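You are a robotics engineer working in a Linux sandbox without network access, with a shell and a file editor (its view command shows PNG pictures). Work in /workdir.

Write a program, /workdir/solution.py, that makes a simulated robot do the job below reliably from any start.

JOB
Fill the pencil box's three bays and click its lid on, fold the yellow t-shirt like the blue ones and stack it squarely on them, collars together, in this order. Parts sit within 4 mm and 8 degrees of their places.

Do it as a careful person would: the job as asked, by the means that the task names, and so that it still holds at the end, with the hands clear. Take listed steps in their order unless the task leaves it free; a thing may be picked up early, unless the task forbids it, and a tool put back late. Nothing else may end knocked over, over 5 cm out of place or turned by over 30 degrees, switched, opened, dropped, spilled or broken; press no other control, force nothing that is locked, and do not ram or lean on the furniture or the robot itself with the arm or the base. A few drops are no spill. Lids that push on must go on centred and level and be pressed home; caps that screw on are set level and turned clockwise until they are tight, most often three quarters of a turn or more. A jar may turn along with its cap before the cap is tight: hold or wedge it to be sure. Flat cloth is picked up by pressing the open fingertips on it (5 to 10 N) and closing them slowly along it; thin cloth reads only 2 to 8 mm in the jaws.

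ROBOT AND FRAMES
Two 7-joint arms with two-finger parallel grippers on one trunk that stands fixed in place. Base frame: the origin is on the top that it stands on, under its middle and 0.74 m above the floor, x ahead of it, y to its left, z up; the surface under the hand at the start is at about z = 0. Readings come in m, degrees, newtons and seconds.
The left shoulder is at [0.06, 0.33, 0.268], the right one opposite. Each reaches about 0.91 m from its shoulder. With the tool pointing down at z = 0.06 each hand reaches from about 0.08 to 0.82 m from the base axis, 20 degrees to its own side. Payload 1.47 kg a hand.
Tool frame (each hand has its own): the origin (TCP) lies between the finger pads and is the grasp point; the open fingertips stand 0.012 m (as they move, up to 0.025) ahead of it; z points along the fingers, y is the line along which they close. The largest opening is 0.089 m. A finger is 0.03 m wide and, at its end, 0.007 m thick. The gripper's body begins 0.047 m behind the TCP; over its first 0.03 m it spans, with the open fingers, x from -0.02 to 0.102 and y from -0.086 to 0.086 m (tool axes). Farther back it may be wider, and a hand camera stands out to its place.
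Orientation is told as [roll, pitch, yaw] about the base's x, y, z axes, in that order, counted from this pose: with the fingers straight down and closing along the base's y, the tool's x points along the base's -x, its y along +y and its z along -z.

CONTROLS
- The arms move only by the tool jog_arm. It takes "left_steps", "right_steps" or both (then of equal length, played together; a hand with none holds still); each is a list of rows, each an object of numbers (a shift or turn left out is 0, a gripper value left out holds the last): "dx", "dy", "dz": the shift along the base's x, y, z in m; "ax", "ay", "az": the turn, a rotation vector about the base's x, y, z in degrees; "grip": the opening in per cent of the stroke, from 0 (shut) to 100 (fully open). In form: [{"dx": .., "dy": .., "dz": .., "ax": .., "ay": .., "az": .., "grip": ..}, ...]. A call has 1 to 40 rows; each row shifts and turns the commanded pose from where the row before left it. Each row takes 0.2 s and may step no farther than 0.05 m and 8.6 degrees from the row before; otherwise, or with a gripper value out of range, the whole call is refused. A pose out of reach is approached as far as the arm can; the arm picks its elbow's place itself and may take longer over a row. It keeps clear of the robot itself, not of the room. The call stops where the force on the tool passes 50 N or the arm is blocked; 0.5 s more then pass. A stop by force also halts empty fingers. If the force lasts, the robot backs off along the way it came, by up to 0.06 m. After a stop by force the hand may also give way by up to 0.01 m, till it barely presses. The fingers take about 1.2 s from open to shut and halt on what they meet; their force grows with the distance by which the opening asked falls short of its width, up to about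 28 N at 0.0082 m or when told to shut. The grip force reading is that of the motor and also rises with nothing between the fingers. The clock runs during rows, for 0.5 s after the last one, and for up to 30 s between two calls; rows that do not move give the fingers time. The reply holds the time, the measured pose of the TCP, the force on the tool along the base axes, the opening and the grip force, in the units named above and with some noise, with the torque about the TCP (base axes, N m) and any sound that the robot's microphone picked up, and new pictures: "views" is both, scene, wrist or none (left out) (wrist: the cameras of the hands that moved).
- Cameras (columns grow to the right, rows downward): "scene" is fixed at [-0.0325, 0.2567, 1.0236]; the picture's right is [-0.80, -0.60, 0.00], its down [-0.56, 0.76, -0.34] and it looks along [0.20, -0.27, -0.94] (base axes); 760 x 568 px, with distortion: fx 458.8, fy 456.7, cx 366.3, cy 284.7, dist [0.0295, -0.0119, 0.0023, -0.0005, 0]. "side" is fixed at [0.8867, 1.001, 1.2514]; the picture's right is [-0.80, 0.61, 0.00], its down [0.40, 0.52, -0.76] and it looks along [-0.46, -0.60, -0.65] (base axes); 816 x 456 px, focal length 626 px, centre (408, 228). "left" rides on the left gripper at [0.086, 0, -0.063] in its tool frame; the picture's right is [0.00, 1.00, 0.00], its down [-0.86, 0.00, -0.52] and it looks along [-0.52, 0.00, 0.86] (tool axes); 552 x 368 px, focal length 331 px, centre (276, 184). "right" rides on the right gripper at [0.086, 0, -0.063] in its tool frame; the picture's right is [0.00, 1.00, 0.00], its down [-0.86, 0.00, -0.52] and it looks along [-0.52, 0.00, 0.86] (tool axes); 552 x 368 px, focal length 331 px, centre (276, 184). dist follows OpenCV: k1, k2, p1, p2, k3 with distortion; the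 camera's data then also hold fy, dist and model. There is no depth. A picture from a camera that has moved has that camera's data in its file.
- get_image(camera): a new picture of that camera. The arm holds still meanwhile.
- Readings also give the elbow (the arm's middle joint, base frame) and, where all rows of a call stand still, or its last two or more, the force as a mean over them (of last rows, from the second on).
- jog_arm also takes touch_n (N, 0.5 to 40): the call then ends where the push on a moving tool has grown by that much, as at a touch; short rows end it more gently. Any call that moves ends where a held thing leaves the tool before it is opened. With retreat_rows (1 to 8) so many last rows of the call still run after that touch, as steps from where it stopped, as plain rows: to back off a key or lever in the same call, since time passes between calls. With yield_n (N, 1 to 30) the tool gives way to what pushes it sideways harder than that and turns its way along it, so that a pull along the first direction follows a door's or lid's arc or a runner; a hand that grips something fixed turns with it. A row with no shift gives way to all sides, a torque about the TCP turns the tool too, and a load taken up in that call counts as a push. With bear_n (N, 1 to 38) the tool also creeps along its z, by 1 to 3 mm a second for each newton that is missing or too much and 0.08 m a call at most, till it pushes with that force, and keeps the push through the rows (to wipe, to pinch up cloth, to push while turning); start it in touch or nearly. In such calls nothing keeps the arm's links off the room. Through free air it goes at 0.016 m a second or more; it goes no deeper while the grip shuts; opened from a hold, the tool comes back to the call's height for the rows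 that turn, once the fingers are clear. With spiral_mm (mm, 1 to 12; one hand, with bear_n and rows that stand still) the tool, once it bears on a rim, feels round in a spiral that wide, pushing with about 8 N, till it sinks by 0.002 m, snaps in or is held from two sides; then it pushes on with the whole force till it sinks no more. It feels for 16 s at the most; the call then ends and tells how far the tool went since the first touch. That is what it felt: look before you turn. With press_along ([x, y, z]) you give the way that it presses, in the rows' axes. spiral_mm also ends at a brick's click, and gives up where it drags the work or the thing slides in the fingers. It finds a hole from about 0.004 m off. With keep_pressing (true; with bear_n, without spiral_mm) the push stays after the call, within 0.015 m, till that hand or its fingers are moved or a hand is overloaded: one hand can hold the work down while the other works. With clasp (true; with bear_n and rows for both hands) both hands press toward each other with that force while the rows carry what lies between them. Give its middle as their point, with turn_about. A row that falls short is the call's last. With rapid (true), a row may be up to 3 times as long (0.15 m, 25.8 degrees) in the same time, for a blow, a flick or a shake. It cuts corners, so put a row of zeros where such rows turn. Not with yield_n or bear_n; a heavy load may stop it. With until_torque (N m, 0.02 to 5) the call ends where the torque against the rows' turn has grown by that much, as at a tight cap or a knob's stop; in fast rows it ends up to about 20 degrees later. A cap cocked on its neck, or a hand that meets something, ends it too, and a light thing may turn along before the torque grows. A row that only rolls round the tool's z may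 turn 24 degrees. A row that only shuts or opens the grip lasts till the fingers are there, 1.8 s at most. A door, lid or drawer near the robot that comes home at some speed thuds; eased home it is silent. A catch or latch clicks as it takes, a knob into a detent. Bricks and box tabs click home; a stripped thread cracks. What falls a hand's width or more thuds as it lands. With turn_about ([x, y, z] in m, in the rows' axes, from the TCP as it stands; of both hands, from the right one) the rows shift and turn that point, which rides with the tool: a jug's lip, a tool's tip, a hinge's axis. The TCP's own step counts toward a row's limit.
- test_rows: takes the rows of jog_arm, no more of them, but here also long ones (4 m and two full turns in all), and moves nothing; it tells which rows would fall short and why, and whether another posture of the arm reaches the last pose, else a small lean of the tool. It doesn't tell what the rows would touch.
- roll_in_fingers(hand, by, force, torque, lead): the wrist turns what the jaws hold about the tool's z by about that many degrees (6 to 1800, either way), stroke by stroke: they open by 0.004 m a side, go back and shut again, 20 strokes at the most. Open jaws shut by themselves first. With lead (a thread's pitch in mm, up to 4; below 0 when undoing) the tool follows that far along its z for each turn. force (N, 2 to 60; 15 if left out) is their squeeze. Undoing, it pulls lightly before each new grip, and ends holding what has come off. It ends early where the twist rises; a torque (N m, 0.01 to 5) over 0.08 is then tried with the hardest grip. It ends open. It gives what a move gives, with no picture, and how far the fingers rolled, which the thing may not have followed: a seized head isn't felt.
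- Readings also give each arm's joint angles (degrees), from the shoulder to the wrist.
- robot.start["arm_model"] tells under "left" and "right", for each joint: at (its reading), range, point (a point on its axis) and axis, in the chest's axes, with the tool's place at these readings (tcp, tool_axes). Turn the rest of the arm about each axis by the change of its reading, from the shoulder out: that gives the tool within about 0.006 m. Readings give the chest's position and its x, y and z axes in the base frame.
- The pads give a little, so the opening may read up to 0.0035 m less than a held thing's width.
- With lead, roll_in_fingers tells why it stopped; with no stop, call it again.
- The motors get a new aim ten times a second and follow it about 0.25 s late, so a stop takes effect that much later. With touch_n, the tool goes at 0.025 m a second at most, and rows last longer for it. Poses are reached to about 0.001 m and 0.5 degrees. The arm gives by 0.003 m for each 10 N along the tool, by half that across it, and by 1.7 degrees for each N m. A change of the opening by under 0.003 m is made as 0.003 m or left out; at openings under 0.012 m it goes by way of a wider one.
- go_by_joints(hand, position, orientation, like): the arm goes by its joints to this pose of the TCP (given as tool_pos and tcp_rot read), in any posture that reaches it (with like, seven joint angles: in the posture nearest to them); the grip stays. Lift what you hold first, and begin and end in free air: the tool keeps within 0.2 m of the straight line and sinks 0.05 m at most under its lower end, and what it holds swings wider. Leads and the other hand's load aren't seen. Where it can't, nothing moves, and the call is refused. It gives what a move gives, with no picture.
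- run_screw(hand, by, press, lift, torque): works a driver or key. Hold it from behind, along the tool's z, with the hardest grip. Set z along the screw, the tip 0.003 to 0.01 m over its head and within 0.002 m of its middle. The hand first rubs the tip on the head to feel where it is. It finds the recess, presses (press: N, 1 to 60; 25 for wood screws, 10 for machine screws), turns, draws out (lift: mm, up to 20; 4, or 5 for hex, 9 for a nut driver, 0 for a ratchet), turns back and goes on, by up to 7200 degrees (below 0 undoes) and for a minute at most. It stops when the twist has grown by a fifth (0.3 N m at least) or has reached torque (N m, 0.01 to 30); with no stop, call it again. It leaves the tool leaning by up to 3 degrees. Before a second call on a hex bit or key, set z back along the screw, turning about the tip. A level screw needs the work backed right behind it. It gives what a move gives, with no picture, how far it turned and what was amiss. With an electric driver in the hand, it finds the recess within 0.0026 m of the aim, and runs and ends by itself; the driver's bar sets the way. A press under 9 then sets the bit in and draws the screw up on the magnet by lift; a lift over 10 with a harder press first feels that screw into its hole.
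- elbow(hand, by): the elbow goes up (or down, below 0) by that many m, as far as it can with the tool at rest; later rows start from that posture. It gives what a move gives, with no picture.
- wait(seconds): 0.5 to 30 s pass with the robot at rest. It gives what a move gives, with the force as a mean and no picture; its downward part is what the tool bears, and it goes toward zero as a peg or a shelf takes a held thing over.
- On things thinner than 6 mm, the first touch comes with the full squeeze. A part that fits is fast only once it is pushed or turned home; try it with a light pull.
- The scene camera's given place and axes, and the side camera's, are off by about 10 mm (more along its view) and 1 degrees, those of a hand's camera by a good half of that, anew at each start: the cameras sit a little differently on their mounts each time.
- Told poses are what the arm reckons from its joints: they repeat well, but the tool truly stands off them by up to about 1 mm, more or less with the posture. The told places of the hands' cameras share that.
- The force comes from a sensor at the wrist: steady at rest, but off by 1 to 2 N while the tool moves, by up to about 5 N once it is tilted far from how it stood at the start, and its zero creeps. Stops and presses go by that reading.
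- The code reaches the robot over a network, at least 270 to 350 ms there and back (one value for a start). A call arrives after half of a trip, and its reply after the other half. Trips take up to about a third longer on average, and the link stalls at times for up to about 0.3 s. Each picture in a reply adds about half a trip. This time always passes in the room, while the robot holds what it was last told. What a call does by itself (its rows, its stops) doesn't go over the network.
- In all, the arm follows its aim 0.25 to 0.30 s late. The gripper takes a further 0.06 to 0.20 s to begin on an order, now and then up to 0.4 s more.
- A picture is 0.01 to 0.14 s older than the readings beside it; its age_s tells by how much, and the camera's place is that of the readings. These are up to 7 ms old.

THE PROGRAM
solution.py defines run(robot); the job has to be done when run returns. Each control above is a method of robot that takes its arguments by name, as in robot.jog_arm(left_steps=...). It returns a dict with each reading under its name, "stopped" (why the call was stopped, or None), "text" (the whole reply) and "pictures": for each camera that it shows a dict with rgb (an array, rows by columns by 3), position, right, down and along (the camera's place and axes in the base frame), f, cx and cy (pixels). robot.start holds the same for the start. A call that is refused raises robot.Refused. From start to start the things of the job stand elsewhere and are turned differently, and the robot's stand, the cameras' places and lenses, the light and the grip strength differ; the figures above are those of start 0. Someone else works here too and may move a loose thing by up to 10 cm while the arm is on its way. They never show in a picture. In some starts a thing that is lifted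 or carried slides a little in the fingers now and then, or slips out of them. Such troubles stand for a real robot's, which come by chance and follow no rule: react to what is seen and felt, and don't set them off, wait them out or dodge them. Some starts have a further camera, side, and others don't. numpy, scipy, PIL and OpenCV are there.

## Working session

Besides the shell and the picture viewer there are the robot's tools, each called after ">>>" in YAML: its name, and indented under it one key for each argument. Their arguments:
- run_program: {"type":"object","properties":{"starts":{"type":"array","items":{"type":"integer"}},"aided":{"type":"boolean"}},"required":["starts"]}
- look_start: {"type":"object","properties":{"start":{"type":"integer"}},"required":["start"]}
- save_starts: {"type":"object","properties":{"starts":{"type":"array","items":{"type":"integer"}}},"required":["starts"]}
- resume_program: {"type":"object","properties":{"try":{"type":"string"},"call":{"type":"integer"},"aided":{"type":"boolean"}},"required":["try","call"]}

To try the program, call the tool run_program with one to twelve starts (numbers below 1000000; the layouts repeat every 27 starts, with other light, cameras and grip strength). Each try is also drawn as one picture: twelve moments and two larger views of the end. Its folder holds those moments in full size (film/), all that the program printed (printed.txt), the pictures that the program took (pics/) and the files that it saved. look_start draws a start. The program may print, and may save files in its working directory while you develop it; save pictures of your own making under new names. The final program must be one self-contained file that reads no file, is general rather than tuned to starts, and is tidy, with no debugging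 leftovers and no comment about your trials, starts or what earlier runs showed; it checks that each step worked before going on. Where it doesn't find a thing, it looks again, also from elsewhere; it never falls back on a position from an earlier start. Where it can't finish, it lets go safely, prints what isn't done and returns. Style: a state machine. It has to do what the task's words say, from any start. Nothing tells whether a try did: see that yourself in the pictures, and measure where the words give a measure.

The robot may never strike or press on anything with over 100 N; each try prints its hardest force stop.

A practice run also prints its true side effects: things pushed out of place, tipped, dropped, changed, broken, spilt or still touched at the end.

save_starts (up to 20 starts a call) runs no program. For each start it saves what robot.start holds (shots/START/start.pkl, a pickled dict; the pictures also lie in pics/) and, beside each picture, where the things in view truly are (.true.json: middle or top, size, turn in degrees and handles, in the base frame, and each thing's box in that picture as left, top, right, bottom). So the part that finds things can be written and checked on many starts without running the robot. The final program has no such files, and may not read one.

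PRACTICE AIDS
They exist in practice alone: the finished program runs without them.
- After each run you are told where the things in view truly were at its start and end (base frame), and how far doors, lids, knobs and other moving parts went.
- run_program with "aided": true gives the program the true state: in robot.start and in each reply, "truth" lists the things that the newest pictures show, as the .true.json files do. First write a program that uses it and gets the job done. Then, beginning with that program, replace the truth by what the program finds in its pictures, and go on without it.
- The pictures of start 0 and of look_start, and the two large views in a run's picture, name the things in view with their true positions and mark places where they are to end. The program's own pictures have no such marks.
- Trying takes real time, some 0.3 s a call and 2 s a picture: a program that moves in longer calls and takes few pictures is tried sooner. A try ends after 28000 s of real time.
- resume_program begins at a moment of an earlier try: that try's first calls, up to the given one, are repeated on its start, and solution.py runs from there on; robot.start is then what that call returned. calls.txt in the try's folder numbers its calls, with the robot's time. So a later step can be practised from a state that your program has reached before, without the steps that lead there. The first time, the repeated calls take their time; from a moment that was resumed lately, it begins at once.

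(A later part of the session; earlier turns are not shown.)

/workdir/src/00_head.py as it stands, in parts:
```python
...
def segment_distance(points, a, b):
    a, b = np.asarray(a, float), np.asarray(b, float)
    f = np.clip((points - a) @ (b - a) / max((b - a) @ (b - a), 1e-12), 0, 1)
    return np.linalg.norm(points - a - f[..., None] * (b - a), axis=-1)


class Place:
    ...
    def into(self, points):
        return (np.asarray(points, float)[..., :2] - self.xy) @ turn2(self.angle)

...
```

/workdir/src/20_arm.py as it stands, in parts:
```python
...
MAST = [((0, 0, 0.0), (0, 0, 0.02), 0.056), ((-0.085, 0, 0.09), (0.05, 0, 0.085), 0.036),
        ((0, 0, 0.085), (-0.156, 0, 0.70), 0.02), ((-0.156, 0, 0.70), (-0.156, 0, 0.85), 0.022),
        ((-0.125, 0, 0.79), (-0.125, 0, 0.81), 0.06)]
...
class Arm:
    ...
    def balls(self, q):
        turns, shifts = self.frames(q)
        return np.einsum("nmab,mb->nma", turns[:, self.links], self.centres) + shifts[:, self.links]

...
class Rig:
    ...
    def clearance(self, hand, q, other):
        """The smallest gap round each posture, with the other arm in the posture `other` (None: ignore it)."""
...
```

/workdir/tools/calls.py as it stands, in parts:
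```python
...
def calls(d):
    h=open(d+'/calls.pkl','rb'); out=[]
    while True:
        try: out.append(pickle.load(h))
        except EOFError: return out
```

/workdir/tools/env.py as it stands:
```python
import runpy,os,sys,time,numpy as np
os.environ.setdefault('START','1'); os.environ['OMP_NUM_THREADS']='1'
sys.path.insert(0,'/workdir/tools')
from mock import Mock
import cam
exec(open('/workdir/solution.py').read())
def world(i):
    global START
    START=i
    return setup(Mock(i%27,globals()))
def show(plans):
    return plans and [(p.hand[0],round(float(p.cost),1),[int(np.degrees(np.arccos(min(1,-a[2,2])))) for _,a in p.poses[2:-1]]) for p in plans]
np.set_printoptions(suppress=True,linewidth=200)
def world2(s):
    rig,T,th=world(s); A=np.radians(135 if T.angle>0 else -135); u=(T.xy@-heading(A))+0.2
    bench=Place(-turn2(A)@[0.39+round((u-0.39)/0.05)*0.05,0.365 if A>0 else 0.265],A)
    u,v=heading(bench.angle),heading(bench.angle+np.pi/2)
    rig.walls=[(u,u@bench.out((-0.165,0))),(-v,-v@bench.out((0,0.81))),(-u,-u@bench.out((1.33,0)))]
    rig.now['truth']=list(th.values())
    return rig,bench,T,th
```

>>> run_program:
  starts: [1,2,4,7,5,6,0,3,12,13,26,8]
  aided: true

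```text
start 1: the program ran to its end; ended at 108 s after 42 calls; force stops 0; side effects: none; picture: runs/017_start1/film.png
truly, at the start (base frame, m): pencil box middle [0.292, 0.092, 0.007], turned 159.0 degrees; flat highlighter middle [0.244, -0.025, 0.014], turned 135.0 degrees; small glue stick middle [0.234, -0.085, 0.016], turned 135.0 degrees; school eraser middle [0.393, -0.113, 0.008], turned -132.0 degrees; pencil box lid middle [0.166, -0.102, 0.019], turned 135.0 degrees; yellow t-shirt middle [-0.073, 0.165, 0.032], its own corners (two of the hem, then the upper outer ends) [[-0.01, 0.213, 0.001], [-0.065, 0.166, 0.001], [-0.169, 0.219, 0.001], [0.015, 0.132, 0.001]], the middle of its top edge [-0.155, 0.137, 0.005], 21% lying open; school things board middle [0.202, -0.067, 0.006], turned 135.0 degrees
truly, at the end (base frame, m): pencil box middle [0.292, 0.092, 0.007], turned 159.0 degrees; flat highlighter middle [0.244, -0.025, 0.014], turned 135.0 degrees; small glue stick middle [0.234, -0.085, 0.016], turned 135.0 degrees; school eraser middle [0.393, -0.113, 0.008], turned -132.0 degrees; pencil box lid middle [0.166, -0.102, 0.019], turned 135.0 degrees; yellow t-shirt middle [-0.257, 0.083, 0.014], its own corners (two of the hem, then the upper outer ends) [[-0.376, -0.017, 0.024], [-0.22, 0.194, 0.031], [-0.12, 0.252, 0.011], [-0.396, -0.079, 0.007]], the middle of its top edge [-0.209, 0.068, 0.002], 34% lying open; school things board middle [0.202, -0.067, 0.006], turned 135.0 degrees

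start 2: the program ran to its end; ended at 96 s after 38 calls; force stops 0; side effects: none; picture: runs/017_start2/film.png
truly, at the start (base frame, m): pencil box middle [0.315, 0.091, 0.007], turned 128.0 degrees; flat highlighter middle [0.246, -0.029, 0.014], turned 133.0 degrees; small glue stick middle [0.234, -0.088, 0.016], turned 133.0 degrees; school eraser middle [0.186, 0.107, 0.008], turned -40.0 degrees; pencil box lid middle [0.166, -0.104, 0.019], turned 133.0 degrees; yellow t-shirt middle [-0.058, 0.177, 0.032], its own corners (two of the hem, then the upper outer ends) [[-0.001, 0.233, 0.001], [-0.05, 0.179, 0.001], [-0.16, 0.218, 0.001], [0.034, 0.156, 0.001]], the middle of its top edge [-0.136, 0.139, 0.005], 21% lying open; school things board middle [0.203, -0.07, 0.006], turned 133.0 degrees
truly, at the end (base frame, m): pencil box middle [0.315, 0.091, 0.007], turned 128.0 degrees; flat highlighter middle [0.246, -0.029, 0.014], turned 133.0 degrees; small glue stick middle [0.234, -0.088, 0.016], turned 133.0 degrees; school eraser middle [0.186, 0.107, 0.008], turned -40.0 degrees; pencil box lid middle [0.166, -0.104, 0.019], turned 133.0 degrees; yellow t-shirt middle [-0.345, 0.159, 0.009], its own corners (two of the hem, then the upper outer ends) [[-0.58, 0.152, 0.009], [-0.389, 0.371, 0.002], [-0.142, 0.272, 0.004], [-0.409, -0.076, 0.001]], the middle of its top edge [-0.351, 0.175, 0.006], 62% lying open

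start 4: the program ran to its end; ended at 87 s after 35 calls; force stops 0; side effects: none; picture: runs/017_start4/film.png
truly, at the start (base frame, m): pencil box middle [0.295, 0.096, 0.007], turned 136.0 degrees; flat highlighter middle [0.244, -0.025, 0.014], turned 135.0 degrees; small glue stick middle [0.234, -0.085, 0.016], turned 135.0 degrees; school eraser middle [0.335, -0.057, 0.011], turned -130.0 degrees; pencil box lid middle [0.166, -0.103, 0.019], turned 135.0 degrees; yellow t-shirt middle [-0.043, 0.179, 0.032], its own corners (two of the hem, then the upper outer ends) [[0.013, 0.235, 0.001], [-0.035, 0.181, 0.001], [-0.145, 0.22, 0.001], [0.049, 0.158, 0.001]], the middle of its top edge [-0.121, 0.141, 0.005], 21% lying open; school things board middle [0.202, -0.067, 0.006], turned 135.0 degrees
truly, at the end (base frame, m): pencil box middle [0.295, 0.096, 0.007], turned 136.0 degrees; flat highlighter middle [0.244, -0.025, 0.014], turned 135.0 degrees; small glue stick middle [0.234, -0.085, 0.016], turned 135.0 degrees; school eraser middle [0.335, -0.057, 0.011], turned -130.0 degrees; pencil box lid middle [0.166, -0.103, 0.019], turned 135.0 degrees; yellow t-shirt middle [-0.366, 0.155, 0.009], its own corners (two of the hem, then the upper outer ends) [[-0.606, 0.134, 0.004], [-0.419, 0.355, 0.003], [-0.135, 0.246, 0.004], [-0.417, -0.067, 0.003]], the middle of its top edge [-0.369, 0.174, 0.007], 62% lying open

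start 7: the program ran to its end; ended at 134 s after 57 calls; force stops 0; side effects: none; picture: runs/017_start7/film.png
truly, at the start (base frame, m): pencil box middle [0.327, 0.03, 0.007], turned 148.0 degrees; flat highlighter middle [0.247, -0.021, 0.014], turned 131.0 degrees; small glue stick middle [0.232, -0.08, 0.016], turned 131.0 degrees; school eraser middle [0.138, -0.196, 0.008], turned -161.0 degrees; pencil box lid middle [0.164, -0.093, 0.019], turned 131.0 degrees; yellow t-shirt middle [-0.112, 0.158, 0.032], its own corners (two of the hem, then the upper outer ends) [[-0.043, 0.198, 0.001], [-0.104, 0.158, 0.001], [-0.2, 0.225, 0.001], [-0.029, 0.114, 0.001]], the middle of its top edge [-0.197, 0.142, 0.005], 20% lying open; school things board middle [0.202, -0.06, 0.006], turned 131.0 degrees
truly, at the end (base frame, m): pencil box middle [0.327, 0.03, 0.007], turned 148.0 degrees; flat highlighter middle [0.247, -0.021, 0.014], turned 131.0 degrees; small glue stick middle [0.232, -0.08, 0.016], turned 131.0 degrees; school eraser middle [0.138, -0.196, 0.008], turned -161.0 degrees; pencil box lid middle [0.164, -0.093, 0.019], turned 131.0 degrees; yellow t-shirt middle [-0.229, 0.084, 0.016], its own corners (two of the hem, then the upper outer ends) [[-0.319, 0.176, 0.01], [-0.164, 0.189, 0.012], [-0.1, 0.244, 0.016], [-0.397, -0.057, 0.013]], the middle of its top edge [-0.202, 0.032, 0.002], 34% lying open; folded t-shirt middle [-0.277, 0.513, 0.037], turned 131.0 degrees; folded t-shirt middle [-0.284, 0.506, 0.016], turned 129.0 degrees; shirt board middle [-0.278, 0.506, 0.003], turned 130.0 degrees

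start 5: the program ran to its end; ended at 123 s after 49 calls; force stops 0; side effects: none; picture: runs/017_start5/film.png
truly, at the start (base frame, m): pencil box middle [0.331, 0.006, 0.007], turned 127.0 degrees; flat highlighter middle [0.281, -0.071, 0.014], turned 130.0 degrees; small glue stick middle [0.265, -0.13, 0.016], turned 130.0 degrees; school eraser middle [0.477, -0.009, 0.008], turned 132.0 degrees; pencil box lid middle [0.197, -0.142, 0.019], turned 130.0 degrees; yellow t-shirt middle [-0.071, 0.142, 0.032], its own corners (two of the hem, then the upper outer ends) [[-0.004, 0.185, 0.001], [-0.063, 0.143, 0.001], [-0.162, 0.204, 0.001], [0.015, 0.102, 0.001]], the middle of its top edge [-0.155, 0.121, 0.005], 20% lying open; school things board middle [0.235, -0.109, 0.006], turned 130.0 degrees
truly, at the end (base frame, m): pencil box middle [0.331, 0.006, 0.007], turned 127.0 degrees; flat highlighter middle [0.281, -0.071, 0.014], turned 130.0 degrees; small glue stick middle [0.265, -0.13, 0.016], turned 130.0 degrees; school eraser middle [0.477, -0.009, 0.008], turned 132.0 degrees; pencil box lid middle [0.197, -0.142, 0.019], turned 130.0 degrees; yellow t-shirt middle [-0.225, 0.067, 0.012], its own corners (two of the hem, then the upper outer ends) [[-0.334, -0.036, 0.033], [-0.158, 0.179, 0.045], [-0.111, 0.253, 0.007], [-0.386, -0.08, 0.026]], the middle of its top edge [-0.18, 0.05, 0.002], 34% lying open; folded t-shirt middle [-0.259, 0.492, 0.037], turned 134.0 degrees; folded t-shirt middle [-0.265, 0.483, 0.016], turned 132.0 degrees; shirt board middle [-0.26, 0.485, 0.003], turned 133.0 degrees

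start 6: the program ran to its end; ended at 112 s after 44 calls; force stops 0; side effects: none; picture: runs/017_start6/film.png
truly, at the start (base frame, m): pencil box middle [0.326, 0.038, 0.007], turned 130.0 degrees; flat highlighter middle [0.15, 0.045, 0.008], turned -108.0 degrees; small glue stick middle [0.269, -0.12, 0.016], turned 135.0 degrees; school eraser middle [0.343, -0.112, 0.014], turned -114.0 degrees; pencil box lid middle [0.202, -0.138, 0.019], turned 135.0 degrees; yellow t-shirt middle [-0.004, 0.153, 0.032], its own corners (two of the hem, then the upper outer ends) [[0.059, 0.202, 0.001], [0.004, 0.154, 0.001], [-0.101, 0.204, 0.001], [0.086, 0.122, 0.001]], the middle of its top edge [-0.085, 0.123, 0.005], 20% lying open; school things board middle [0.237, -0.102, 0.006], turned 135.0 degrees
truly, at the end (base frame, m): pencil box middle [0.326, 0.038, 0.007], turned 130.0 degrees; flat highlighter middle [0.15, 0.045, 0.008], turned -108.0 degrees; small glue stick middle [0.269, -0.12, 0.016], turned 135.0 degrees; school eraser middle [0.343, -0.112, 0.014], turned -114.0 degrees; pencil box lid middle [0.202, -0.138, 0.019], turned 135.0 degrees; yellow t-shirt middle [-0.323, 0.129, 0.005], its own corners (two of the hem, then the upper outer ends) [[-0.589, 0.151, 0.002], [-0.388, 0.381, 0.007], [-0.164, 0.236, 0.019], [-0.388, -0.101, 0.015]], the middle of its top edge [-0.171, 0.015, 0.003], 87% lying open; folded t-shirt middle [-0.243, 0.493, 0.016], turned 120.0 degrees; folded t-shirt middle [-0.235, 0.499, 0.037], turned 123.0 degrees; shirt board middle [-0.237, 0.492, 0.003], turned 122.0 degrees

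start 0: the program ran to its end; ended at 107 s after 45 calls; force stops 0; side effects: none; picture: runs/017_start0/film.png
truly, at the start (base frame, m): pencil box middle [0.347, -0.022, 0.007], turned 134.0 degrees; flat highlighter middle [0.23, -0.311, 0.008], turned -16.0 degrees; small glue stick middle [0.304, -0.155, 0.016], turned 135.0 degrees; school eraser middle [0.422, -0.204, 0.008], turned 176.0 degrees; pencil box lid middle [0.237, -0.173, 0.019], turned 135.0 degrees; yellow t-shirt middle [0.015, 0.129, 0.032], its own corners (two of the hem, then the upper outer ends) [[0.068, 0.188, 0.001], [0.022, 0.131, 0.001], [-0.089, 0.164, 0.001], [0.108, 0.113, 0.001]], the middle of its top edge [-0.061, 0.086, 0.005], 20% lying open; school things board middle [0.272, -0.138, 0.006], turned 135.0 degrees
truly, at the end (base frame, m): pencil box middle [0.347, -0.022, 0.007], turned 134.0 degrees; flat highlighter middle [0.23, -0.311, 0.008], turned -16.0 degrees; small glue stick middle [0.304, -0.155, 0.016], turned 135.0 degrees; school eraser middle [0.422, -0.204, 0.008], turned 176.0 degrees; pencil box lid middle [0.237, -0.173, 0.019], turned 135.0 degrees; yellow t-shirt middle [-0.338, 0.155, 0.01], its own corners (two of the hem, then the upper outer ends) [[-0.57, 0.159, 0.007], [-0.358, 0.363, 0.008], [-0.136, 0.26, 0.003], [-0.414, -0.059, 0.011]], the middle of its top edge [-0.33, 0.165, 0.008], 58% lying open; school things board middle [0.272, -0.138, 0.006], turned 135.0 degrees

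start 3: the program ran to its end; ended at 134 s after 56 calls; force stops 0; side effects: none; picture: runs/017_start3/film.png
truly, at the start (base frame, m): pencil box middle [0.405, 0.004, 0.007], turned 144.0 degrees; flat highlighter middle [0.315, -0.085, 0.014], turned 138.0 degrees; small glue stick middle [0.307, -0.146, 0.016], turned 138.0 degrees; school eraser middle [0.216, -0.301, 0.008], turned -61.0 degrees; pencil box lid middle [0.241, -0.167, 0.019], turned 138.0 degrees; yellow t-shirt middle [0.05, 0.131, 0.032], its own corners (two of the hem, then the upper outer ends) [[0.11, 0.182, 0.001], [0.057, 0.132, 0.001], [-0.049, 0.18, 0.001], [0.14, 0.102, 0.001]], the middle of its top edge [-0.031, 0.099, 0.005], 21% lying open; school things board middle [0.274, -0.13, 0.006], turned 138.0 degrees
truly, at the end (base frame, m): pencil box middle [0.405, 0.004, 0.007], turned 144.0 degrees; flat highlighter middle [0.315, -0.085, 0.014], turned 138.0 degrees; small glue stick middle [0.307, -0.146, 0.016], turned 138.0 degrees; school eraser middle [0.216, -0.301, 0.008], turned -61.0 degrees; pencil box lid middle [0.241, -0.167, 0.019], turned 138.0 degrees; yellow t-shirt middle [-0.324, 0.128, 0.007], its own corners (two of the hem, then the upper outer ends) [[-0.58, 0.147, 0.002], [-0.371, 0.374, 0.002], [-0.137, 0.218, 0.011], [-0.433, -0.042, 0.009]], the middle of its top edge [-0.222, 0.1, 0.022], 74% lying open

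start 12: the program ran to its end; ended at 79 s after 34 calls; force stops 0; side effects: none; picture: runs/017_start12/film.png
truly, at the start (base frame, m): pencil box middle [0.257, 0.474, 0.007], turned -124.0 degrees; flat highlighter middle [0.314, 0.384, 0.014], turned -140.0 degrees; small glue stick middle [0.373, 0.369, 0.016], turned -140.0 degrees; school eraser middle [0.117, 0.459, 0.008], turned -4.0 degrees; pencil box lid middle [0.385, 0.3, 0.019], turned -140.0 degrees; yellow t-shirt middle [0.143, 0.033, 0.032], its own corners (two of the hem, then the upper outer ends) [[0.103, 0.102, 0.001], [0.143, 0.041, 0.001], [0.079, -0.056, 0.001], [0.186, 0.118, 0.001]], the middle of its top edge [0.162, -0.052, 0.005], 20% lying open
truly, at the end (base frame, m): pencil box middle [0.257, 0.474, 0.007], turned -124.0 degrees; flat highlighter middle [0.314, 0.384, 0.014], turned -140.0 degrees; small glue stick middle [0.373, 0.369, 0.016], turned -140.0 degrees; school eraser middle [0.117, 0.459, 0.008], turned -4.0 degrees; pencil box lid middle [0.385, 0.3, 0.019], turned -140.0 degrees; yellow t-shirt middle [0.312, 0.043, 0.009], its own corners (two of the hem, then the upper outer ends) [[0.379, 0.241, 0.013], [0.505, -0.001, 0.004], [0.388, -0.166, 0.007], [0.216, 0.225, 0.001]], the middle of its top edge [0.363, 0.026, 0.006], 57% lying open

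start 13: the program ran to its end; ended at 85 s after 38 calls; force stops 0; side effects: none; picture: runs/017_start13/film.png
truly, at the start (base frame, m): pencil box middle [0.199, 0.456, 0.007], turned -115.0 degrees; flat highlighter middle [0.308, 0.385, 0.014], turned -135.0 degrees; small glue stick middle [0.368, 0.375, 0.016], turned -135.0 degrees; school eraser middle [0.346, 0.17, 0.008], turned -163.0 degrees; pencil box lid middle [0.385, 0.308, 0.019], turned -135.0 degrees; yellow t-shirt middle [0.135, 0.065, 0.032], its own corners (two of the hem, then the upper outer ends) [[0.088, 0.13, 0.001], [0.134, 0.073, 0.001], [0.078, -0.029, 0.001], [0.17, 0.153, 0.001]], the middle of its top edge [0.161, -0.018, 0.005], 21% lying open; school things board middle [0.35, 0.343, 0.006], turned -135.0 degrees
truly, at the end (base frame, m): pencil box middle [0.199, 0.456, 0.007], turned -115.0 degrees; flat highlighter middle [0.308, 0.385, 0.014], turned -135.0 degrees; small glue stick middle [0.368, 0.375, 0.016], turned -135.0 degrees; school eraser middle [0.345, 0.174, 0.008], turned -166.0 degrees; pencil box lid middle [0.385, 0.308, 0.019], turned -135.0 degrees; yellow t-shirt middle [0.315, 0.045, 0.009], its own corners (two of the hem, then the upper outer ends) [[0.384, 0.253, 0.008], [0.511, -0.016, 0.004], [0.388, -0.171, 0.001], [0.22, 0.241, 0.001]], the middle of its top edge [0.373, 0.033, 0.016], 57% lying open

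start 26: the program ran to its end; ended at 96 s after 41 calls; force stops 0; side effects: none; picture: runs/017_start26/film.png
truly, at the start (base frame, m): pencil box middle [0.293, 0.501, 0.007], turned -150.0 degrees; flat highlighter middle [0.204, 0.523, 0.008], turned 40.0 degrees; small glue stick middle [0.438, 0.446, 0.016], turned -135.0 degrees; school eraser middle [0.6, 0.401, 0.008], turned 77.0 degrees; pencil box lid middle [0.456, 0.378, 0.019], turned -135.0 degrees; yellow t-shirt middle [0.208, 0.117, 0.032], its own corners (two of the hem, then the upper outer ends) [[0.156, 0.177, 0.001], [0.207, 0.125, 0.001], [0.159, 0.018, 0.001], [0.236, 0.207, 0.001]], the middle of its top edge [0.24, 0.036, 0.005], 20% lying open
truly, at the end (base frame, m): pencil box middle [0.293, 0.501, 0.007], turned -150.0 degrees; flat highlighter middle [0.204, 0.523, 0.008], turned 40.0 degrees; small glue stick middle [0.438, 0.446, 0.016], turned -135.0 degrees; school eraser middle [0.6, 0.401, 0.008], turned 77.0 degrees; pencil box lid middle [0.456, 0.378, 0.019], turned -135.0 degrees; yellow t-shirt middle [0.299, 0.035, 0.01], its own corners (two of the hem, then the upper outer ends) [[0.35, 0.234, 0.011], [0.483, -0.014, 0.003], [0.364, -0.196, 0.001], [0.212, 0.231, 0.001]], the middle of its top edge [0.34, 0.017, 0.015], 54% lying open

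start 8: the program ran to its end; ended at 143 s after 59 calls; force stops 0; side effects: none; picture: runs/017_start8/film.png
truly, at the start (base frame, m): pencil box middle [0.372, -0.002, 0.007], turned 123.0 degrees; flat highlighter middle [0.31, -0.092, 0.014], turned 132.0 degrees; small glue stick middle [0.296, -0.151, 0.016], turned 132.0 degrees; school eraser middle [0.453, -0.139, 0.008], turned -69.0 degrees; pencil box lid middle [0.228, -0.165, 0.019], turned 132.0 degrees; yellow t-shirt middle [0.049, 0.165, 0.032], its own corners (two of the hem, then the upper outer ends) [[0.108, 0.219, 0.001], [0.057, 0.167, 0.001], [-0.051, 0.211, 0.001], [0.14, 0.14, 0.001]], the middle of its top edge [-0.03, 0.13, 0.005], 20% lying open; school things board middle [0.265, -0.132, 0.006], turned 132.0 degrees
truly, at the end (base frame, m): pencil box middle [0.372, -0.002, 0.007], turned 123.0 degrees; flat highlighter middle [0.31, -0.092, 0.014], turned 132.0 degrees; small glue stick middle [0.296, -0.151, 0.016], turned 132.0 degrees; school eraser middle [0.453, -0.139, 0.008], turned -69.0 degrees; pencil box lid middle [0.228, -0.165, 0.019], turned 132.0 degrees; yellow t-shirt middle [-0.226, 0.081, 0.015], its own corners (two of the hem, then the upper outer ends) [[-0.332, 0.169, 0.011], [-0.197, 0.175, 0.002], [-0.094, 0.245, 0.011], [-0.388, -0.075, 0.02]], the middle of its top edge [-0.19, 0.054, 0.006], 34% lying open; folded t-shirt middle [-0.214, 0.464, 0.037], turned 150.0 degrees; folded t-shirt middle [-0.212, 0.448, 0.016], turned 147.0 degrees; shirt board middle [-0.213, 0.457, 0.003], turned 149.0 degrees
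```

```bash
cd /workdir; rm -f view/a.png; SEL='slice(-4,None)' python3 tools/looks.py view/a.png 250 0.3 017 1 2 4 7 5 6;  SEL='slice(-4,None)' python3 tools/looks.py view/b.png 250 0.3 017 0 3 12 13 26 8; for s in 1 2 4 7 5 6 0 3 12 13 26 8; do echo == $s; grep -E "PILE|FLAP|SETBACK|Setback|Refusal|Error" runs/017_start$s/log.txt | cut -c1-200; done
```

```text
== 1
PILE (-0.2650, 0.5240, -133.5 deg) [([-0.278, 0.524, 0.037], 137.0), ([-0.282, 0.513, 0.016], 135.0)]
FLAP 0 (-0.4908, 0.2905, -43.4 deg) [0.03615581 0.02357874] -6.397738653729043 fold 0.24939494238912382
FLAP 1 (-0.2742, 0.1101, -44.6 deg) [0.31773219 0.0098038 ] -7.577680035231512 fold 0.12984525332462404
    raise Refusal("the hands cannot reach the shirt as it lies")
<run_path>.Refusal: the hands cannot reach the shirt as it lies
== 2
PILE (-0.2759, 0.5111, -137.8 deg) [([-0.281, 0.514, 0.037], 132.0), ([-0.288, 0.507, 0.016], 129.0)]
FLAP 1 (-0.4848, 0.2613, -40.3 deg) [0.05855071 0.00382954] -3.2534768565723873 fold 0.252227740463573
    raise Refusal("the hands cannot reach the shirt as it lies")
<run_path>.Refusal: the hands cannot reach the shirt as it lies
== 4
PILE (-0.2511, 0.5542, -140.2 deg) [([-0.264, 0.553, 0.037], 130.0), ([-0.272, 0.547, 0.016], 128.0)]
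FLAP 2 (-0.5238, 0.2613, -38.3 deg) [ 0.02740393 -0.01964124] -1.348903974936323 fold 0.2605958743306391
    raise Refusal("the hands cannot reach the shirt as it lies")
<run_path>.Refusal: the hands cannot reach the shirt as it lies
== 7
PILE (-0.2747, 0.5157, -138.7 deg) [([-0.277, 0.513, 0.037], 131.0), ([-0.284, 0.506, 0.016], 129.0)]
FLAP 3 (-0.4713, 0.2628, -41.4 deg) [0.06842957 0.013152  ] -4.410503259161834 fold 0.26196519689371267
FLAP 3 (-0.4767, 0.2719, -42.3 deg) [0.05857721 0.01719895] -5.253599322655808 fold 0.2575421152001212
== 5
PILE (-0.2542, 0.4953, -135.0 deg) [([-0.259, 0.492, 0.037], 134.0), ([-0.265, 0.483, 0.016], 132.0)]
FLAP 0 (-0.4766, 0.2598, -40.4 deg) [0.06604218 0.00759656] -3.4094568143939807 fold 0.24431141385571808
FLAP 1 (-0.2559, 0.0995, -39.3 deg) [0.33869316 0.01235005] -2.2755371509550253 fold 0.1327186761288961
    raise Refusal("the hands cannot reach the shirt as it lies")
<run_path>.Refusal: the hands cannot reach the shirt as it lies
== 6
PILE (-0.2354, 0.5027, -147.8 deg) [([-0.235, 0.499, 0.037], 123.0), ([-0.243, 0.493, 0.016], 120.0)]
FLAP 1 (-0.4923, 0.2680, -41.4 deg) [0.0484987  0.00470672] -4.37342821612037 fold 0.25398159789325675
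    raise Setback(reply["stopped"])
<run_path>.Setback: stopped in row 2 (left hand): the held thing left the tool; the commanded pose is now the measured one
== 0
PILE (-0.2072, 0.4710, -129.8 deg) [([-0.211, 0.47, 0.037], 140.0), ([-0.214, 0.456, 0.016], 137.0)]
SETBACK stopped (right hand): the arm was blocked (forearm on something outside); the commanded pose is now the measured one
FLAP 2 (-0.4631, 0.2650, -44.4 deg) [0.07366423 0.0199139 ] -7.392646995190499 fold 0.23787434655544987
    raise Refusal("the hands cannot reach the shirt as it lies")
<run_path>.Refusal: the hands cannot reach the shirt as it lies
== 3
PILE (-0.1942, 0.4581, -152.5 deg) [([-0.199, 0.457, 0.037], 117.0), ([-0.204, 0.449, 0.016], 114.0)]
FLAP 3 (-0.5051, 0.2673, -38.2 deg) [ 0.03876745 -0.0035654 ] -1.2204320548500687 fold 0.2830942255403399
FLAP 3 (-0.5047, 0.2677, -38.4 deg) [ 0.03874623 -0.00299769] -1.4407887570054718 fold 0.28132420121621227
== 12
PILE (-0.2412, -0.1331, -27.5 deg) [([-0.239, -0.137, 0.037], -117.0), ([-0.225, -0.136, 0.016], -120.0)]
FLAP 0 (0.4415, 0.1232, -151.6 deg) [ 0.12538674 -0.05006919] 3.4212092245268435 fold 0.24004941865551893
    raise Refusal("the hands cannot reach the shirt as it lies")
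<run_path>.Refusal: the hands cannot reach the shirt as it lies
== 13
PILE (-0.2637, -0.1404, -49.5 deg) [([-0.261, -0.139, 0.037], -139.0), ([-0.255, -0.147, 0.016], -142.0)]
FLAP 1 (0.4452, 0.1127, -154.7 deg) [ 0.12642557 -0.03896814] 0.2777222355529565 fold 0.23755365490556135
    raise Refusal("the hands cannot reach the shirt as it lies")
<run_path>.Refusal: the hands cannot reach the shirt as it lies
== 26
PILE (-0.1935, -0.0610, -44.0 deg) [([-0.188, -0.07, 0.037], -134.0), ([-0.178, -0.074, 0.016], -136.0)]
SETBACK a pinch took no cloth
FLAP 2 (0.4137, 0.1045, -152.2 deg) [ 0.15846087 -0.04480357] 2.7725117735490508 fold 0.2182116689485816
    raise Refusal("the hands cannot reach the shirt as it lies")
<run_path>.Refusal: the hands cannot reach the shirt as it lies
== 8
PILE (-0.2112, 0.4675, -120.8 deg) [([-0.214, 0.464, 0.037], 150.0), ([-0.212, 0.448, 0.016], 147.0)]
FLAP 3 (-0.4796, 0.2680, -44.0 deg) [0.0586813  0.01237986] -6.994913994745839 fold 0.25604490261250296
FLAP 3 (-0.2493, 0.1154, -49.1 deg) [0.33443201 0.02906382] -12.148903697734331 fold 0.12444622350664601
    raise Refusal("the hands cannot reach the shirt as it lies")
<run_path>.Refusal: the hands cannot reach the shirt as it lies
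```

View /workdir/view/a.png

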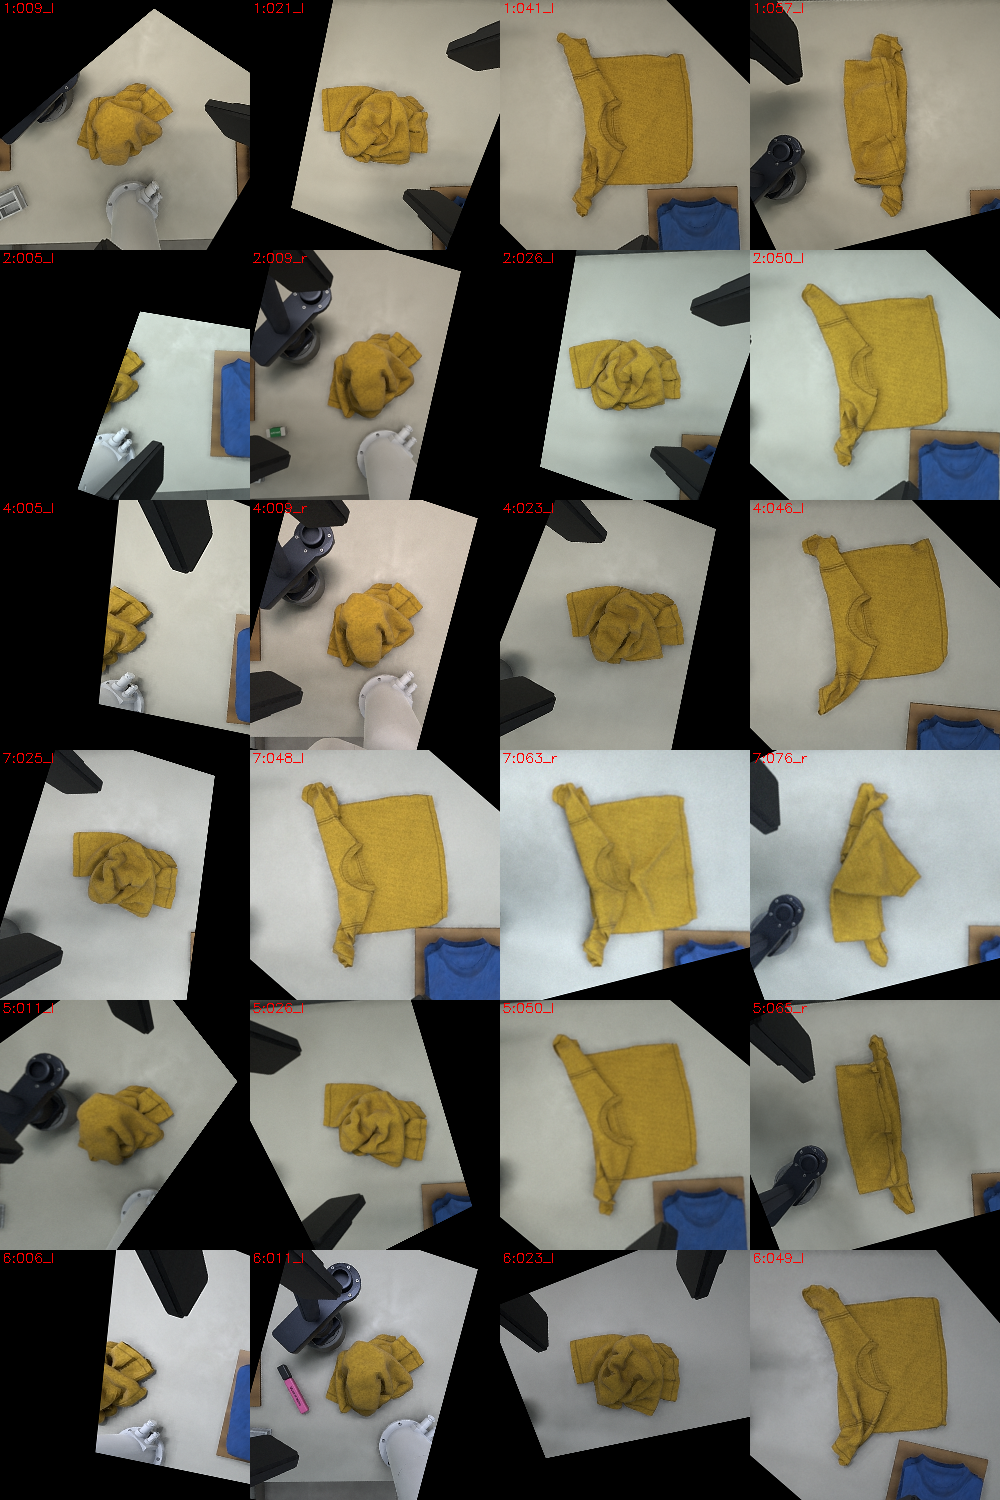

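View /workdir/view/b.png

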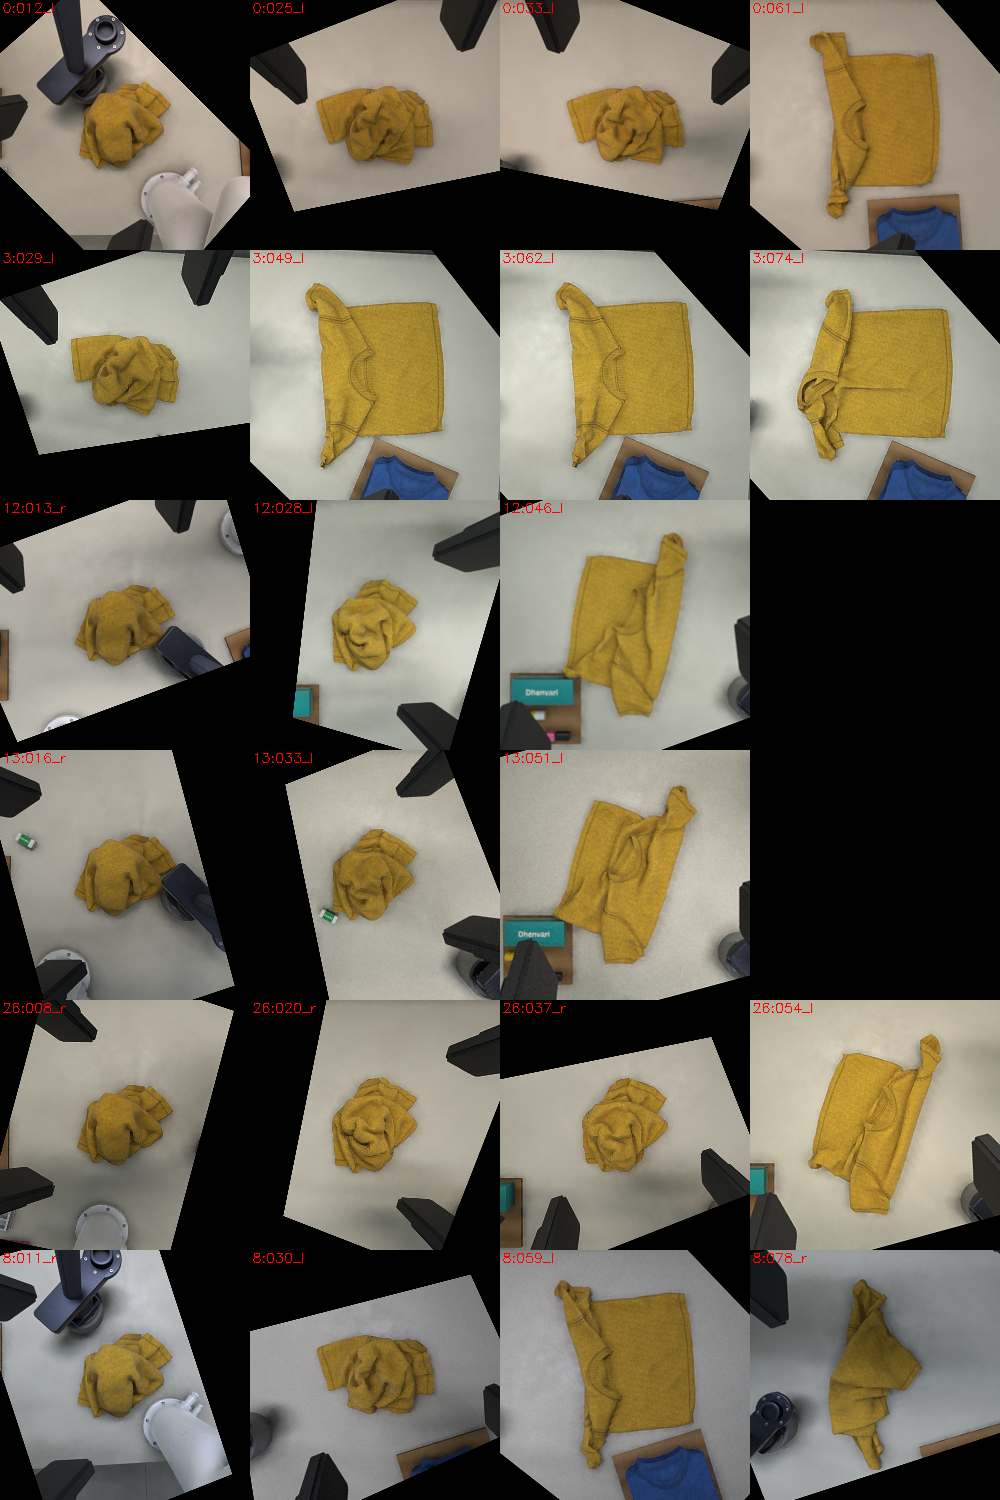

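```bash
cd /workdir; ls runs/017_start6/film; tail -22 runs/017_start6/log.txt | cut -c1-260
```

```text
00_0s.png
01_7s.png
02_18s.png
03_27s.png
04_46s.png
05_52s.png
06_66s.png
07_79s.png
08_94s.png
09_100s.png
10_112s.png
11_112s.png
  #40 jog_arm real 1.6 (661) t=104.8  ('l', [-0.464, 0.243, 0.0964], [-0.2, -0.2, -0.3], 0.0888) ('r', [-0.3897, 0.1777, 0.0971], [-0.2, -0.5, -0.2], 0.0888)  
  #41 jog_arm real 5.1 (666) t=106.5  ('l', [-0.4647, 0.2432, 0.0191], [-0.4, -0.3, 0.2], 0.0888) ('r', [-0.3903, 0.1787, 0.023], [-0.1, -0.2, 3.5], 0.0892)  
  #42 jog_arm real 10.3 (677) t=107.8  ('l', [-0.4672, 0.2426, 0.0163], [1.4, -0.6, 12.1], 0.0895)  
  #43 jog_arm real 27.8 (704) t=110.8  ('r', [-0.1993, 0.0094, 0.0187], [-1.4, 1.6, 2.7], 0.0888)  
  #44 jog_arm real 8.6 (713) t=112.1 stopped in row 2 (left hand): the held thing left the tool; the commanded pose is now the  ('l', [-0.4658, 0.2492, 0.0909], [0.0, 0.1, -0.3], 0.0888) ('r', [-0.2045, 0.0137, 0.0992], [0.1, 0.0, 0.1], 0.0888)  
Traceback (most recent call last):
  File "solution.py", line 1688, in run
    try: f(robot)
         ~^^^^^^^
  File "solution.py", line 1743, in run
    flap(L,L.see_spread(),k%4)
    ~~~~^^^^^^^^^^^^^^^^^^^^^^
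  File "solution.py", line 1727, in flap
    L.carry(plans,-1,None)
    ~~~~~~~^^^^^^^^^^^^^^^
  File "solution.py", line 1521, in carry
    unhindered(reply)
    ~~~~~~~~~~^^^^^^^
  File "solution.py", line 699, in unhindered
    raise Setback(reply["stopped"])
<run_path>.Setback: stopped in row 2 (left hand): the held thing left the tool; the commanded pose is now the measured one
```

View /workdir/runs/017_start6/film.png

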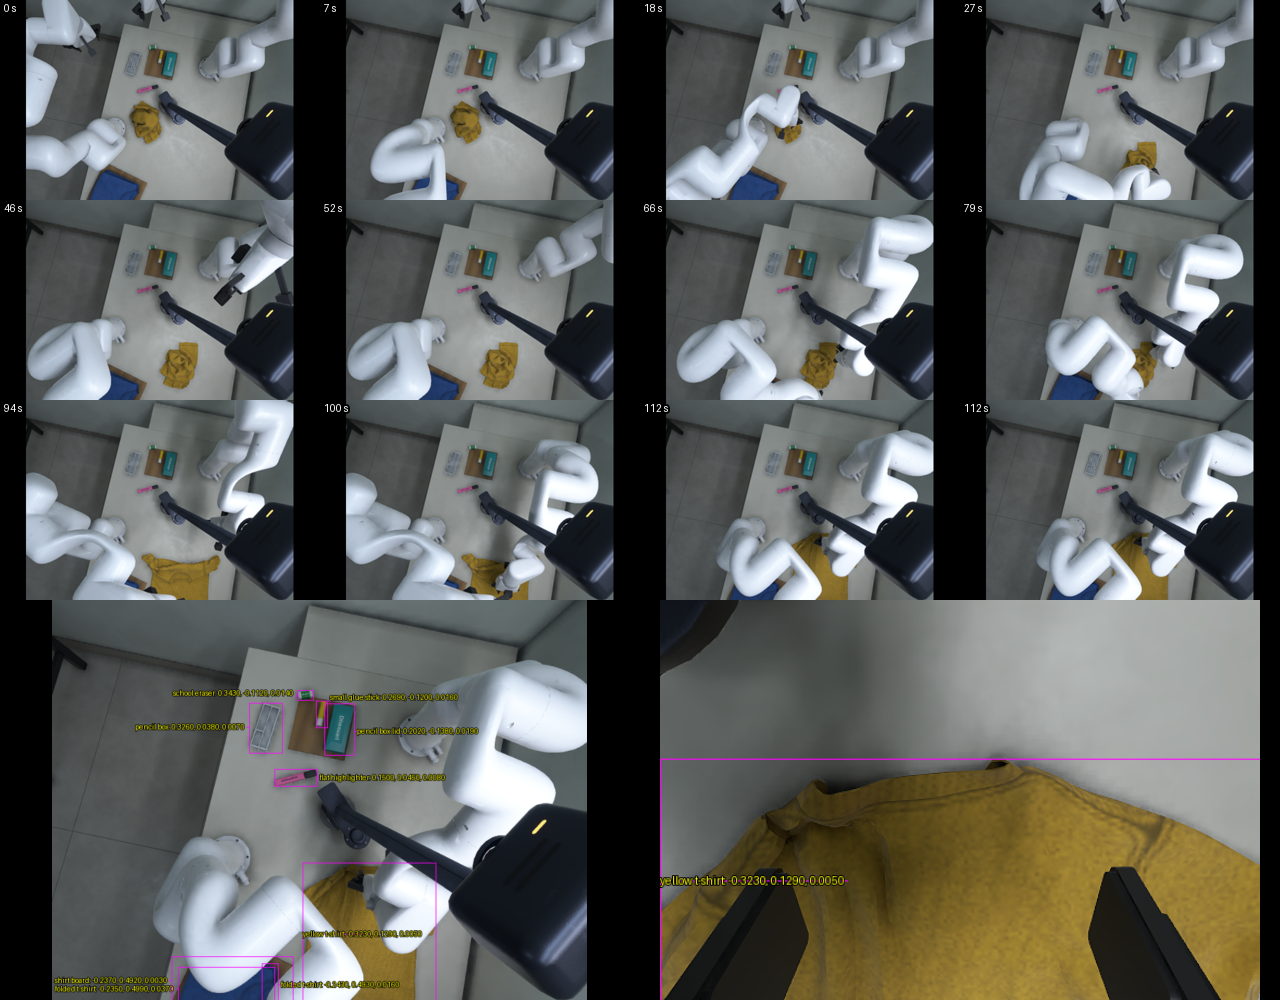

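```bash
cd /workdir; grep -n -B8 -A3 SETBACK runs/017_start0/log.txt | cut -c1-240; cat tools/calls.py; cat exp/cl.py | sed -n 1,51p | grep -n -i -A8 "def S1\|def spread" | cut -c1-250
```

```text
20-  #17 go_by_joints real 8.2 (311) t=32.9  ('l', [-0.3, 0.0946, 0.2876], [0.0, 0.1, -0.3], 0.06)  
21-  #18 jog_arm real 1.1 (312) t=34.6  ('l', [-0.3, 0.0946, 0.2876], [-0.3, 0.3, -0.8], 0.0888)  
22-  #19 get_image real 1.8 (314) t=None   
23-    shirt {'centre': [-0.321, 0.129, 0.021], 'top_z': 0.075, 'own_corners': [[-0.229, 0.144, 0.001], [-0.294, 0.148, 0.002], [-0.364, 0.242, 0.001], [-0.26, -0.014, 0.002]], 'lies_open': 0.26, 'neck': [-0.418, 0.143, 0.005]}
24-PLANS [('r', 2.2, [0, 18, 61, 46, 32, 32]), ('l', 0.2, [0, 0, 0, 0, 0, 17])]
25-  #20 go_by_joints real 3.9 (319) t=38.6  ('l', [-0.39, 0.33, 0.3499], [0.0, 0.1, 0.1], 0.0888)  
26-  #21 go_by_joints real 6.1 (328) t=45.5  ('r', [0.3014, -0.0553, 0.6097], [1.2, -1.1, -0.4], 0.0888)  
27-  #22 go_by_joints real 3.2 (331) t=47.8 stopped (right hand): the arm was blocked (forearm on something outside); the commanded po ('r', [-0.0667, -0.2768, 0.6027], [0.6, -0.5, 0.1], 0.0888)  
28:SETBACK stopped (right hand): the arm was blocked (forearm on something outside); the commanded pose is now the measured one
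29-  #23 go_by_joints real 1.8 (333) t=49.5  ('l', [-0.3568, 0.1477, 0.2879], [0.3, 0.0, -0.7], 0.0888)  
30-  #24 jog_arm real 1.1 (334) t=50.6  ('l', [-0.3567, 0.1478, 0.288], [0.5, -0.1, -0.7], 0.0888)  
31-  #25 get_image real 4.1 (338) t=None   
import pickle,glob,numpy as np
def calls(d):
    h=open(d+'/calls.pkl','rb'); out=[]
    while True:
        try: out.append(pickle.load(h))
        except EOFError: return out
```

```bash
cd /workdir; cat > /tmp/k.py <<'E'
exec(open('/workdir/tools/env.py').read())
from calls import calls
C=calls('runs/017_start0'); rig,bench,T,th=world2(0)
arm=rig.arms['right']
for k in (20,21):
    c,a,r=C[k]; print(np.round(a['like']),np.round(a['position'],3),r['right_joint angles'],r['right_elbow'],r['text'][:200] if k==21 else '')
q0=np.radians(C[20][2]['right_joint angles']); q1=np.radians(C[21][1]['like']); qs=np.radians(C[21][2]['right_joint angles'])
print((qs-q0)/(q1-q0))
B=arm.balls(qs[None])[0]
for b,l,r in zip(B,arm.links,arm.radii):
    print(l,b.round(3),bench.into(b).round(3),r,'wall',round(0.81-bench.into(b)[1]-r,3),'mast',round(min(segment_distance(b,a,c)-rr for a,c,rr in MAST)-r,3))
print(rig.clearance('right',np.linspace(q0,q1,20),None).round(3))
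E
python3 /tmp/k.py; grep -n "0.2[0-9]" exp/cl.py | cut -c1-240 | head
```

```text
[ 41. -23.  -9.  86.  29.  96. -19.] [ 0.301 -0.055  0.61 ] [38.7, -23.0, -7.6, 86.4, 29.3, 96.2, -19.9] [0.0131, -0.3768, 0.5578] 
[105. -54.  -0.  94.  32. 126.  17.] [-0.082 -0.307  0.598] [54.2, -50.0, -2.3, 88.3, 46.3, 147.0, -15.8] [-0.0501, -0.4861, 0.497] time_s: 47.8
left_tool_pos: [-0.3901, 0.3296, 0.35]
left_tcp_rot: [0.1, -0.2, -157.4]
left_wrist_force: [0.0, 0.0, 0.1]
left_wrist_torque: [-0.01, 0.0, 0.01]
left_gripper_width: 0.0888
left_grasp_forc
[0.23282727 0.87820962 0.69870799 0.25400278 5.32555893 1.70015186 0.11090734]
0 [ 0.06  -0.33   0.198] [0.214 0.556] 0.058 wall 0.196 mast 0.255
0 [ 0.06  -0.33   0.128] [0.214 0.556] 0.058 wall 0.196 mast 0.238
0 [ 0.06  -0.33   0.058] [0.214 0.556] 0.058 wall 0.196 mast 0.224
0 [ 0.06  -0.33   0.018] [0.214 0.556] 0.07 wall 0.184 mast 0.21
1 [ 0.084 -0.348  0.268] [0.185 0.551] 0.056 wall 0.203 mast 0.294
1 [ 0.036 -0.313  0.268] [0.244 0.561] 0.056 wall 0.193 mast 0.247
1 [ 0.007 -0.292  0.268] [0.278 0.566] 0.056 wall 0.188 mast 0.221
1 [ 0.113 -0.368  0.268] [0.15  0.546] 0.056 wall 0.208 mast 0.323
1 [ 0.027 -0.376  0.315] [0.205 0.611] 0.085 wall 0.114 mast 0.28
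1 [-0.006 -0.421  0.362] [0.196 0.667] 0.06 wall 0.083 mast 0.346
1 [-0.038 -0.467  0.409] [0.187 0.722] 0.058 wall 0.03 mast 0.391
2 [-0.006 -0.519  0.495] [0.127 0.737] 0.052 wall 0.021 mast 0.456
2 [-0.05  -0.486  0.496] [0.182 0.744] 0.052 wall 0.014 mast 0.417
2 [-0.094 -0.453  0.498] [0.236 0.751] 0.052 wall 0.007 mast 0.381
3 [-0.069 -0.516  0.577] [0.174 0.779] 0.075 wall -0.044 mast 0.423
3 [-0.045 -0.486  0.625] [0.178 0.741] 0.055 wall 0.014 mast 0.405
3 [-0.021 -0.457  0.673] [0.182 0.702] 0.048 wall 0.06 mast 0.375
3 [ 0.004 -0.427  0.722] [0.185 0.664] 0.048 wall 0.098 mast 0.343
3 [ 0.027 -0.399  0.767] [0.189 0.628] 0.05 wall 0.132 mast 0.318
4 [ 0.085 -0.37   0.794] [0.168 0.566] 0.048 wall 0.196 mast 0.317
4 [ 0.014 -0.373  0.832] [0.216 0.619] 0.048 wall 0.143 mast 0.291
5 [ 0.05  -0.296  0.82 ] [0.246 0.539] 0.05 wall 0.221 mast 0.234
5 [ 0.027 -0.292  0.777] [0.265 0.553] 0.048 wall 0.209 mast 0.221
6 [-0.003 -0.333  0.689] [0.257 0.602] 0.032 wall 0.176 mast 0.277
6 [-0.034 -0.228  0.703] [0.353 0.55 ] 0.018 wall 0.242 mast 0.182
6 [-0.055 -0.199  0.683] [0.388 0.544] 0.024 wall 0.242 mast 0.153
6 [-0.001 -0.288  0.726] [0.287 0.569] 0.05 wall 0.191 mast 0.21
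6 [-0.024 -0.284  0.682] [0.307 0.583] 0.05 wall 0.177 mast 0.21
6 [-0.08  -0.299  0.688] [0.335 0.633] 0.028 wall 0.149 mast 0.231
6 [ 0.013 -0.265  0.641] [0.293 0.543] 0.028 wall 0.239 mast 0.246
6 [-0.079 -0.293  0.659] [0.339 0.628] 0.028 wall 0.154 mast 0.236
6 [-0.012 -0.268  0.625] [0.309 0.563] 0.028 wall 0.219 mast 0.246
6 [-0.084 -0.283  0.611] [0.349 0.624] 0.02 wall 0.166 mast 0.247
6 [-0.05  -0.271  0.594] [0.334 0.592] 0.02 wall 0.198 mast 0.241
[0.063 0.059 0.056 0.053 0.05  0.048 0.046 0.044 0.043 0.042 0.041 0.038 0.036 0.036 0.037 0.039 0.041 0.044 0.047 0.052]
```

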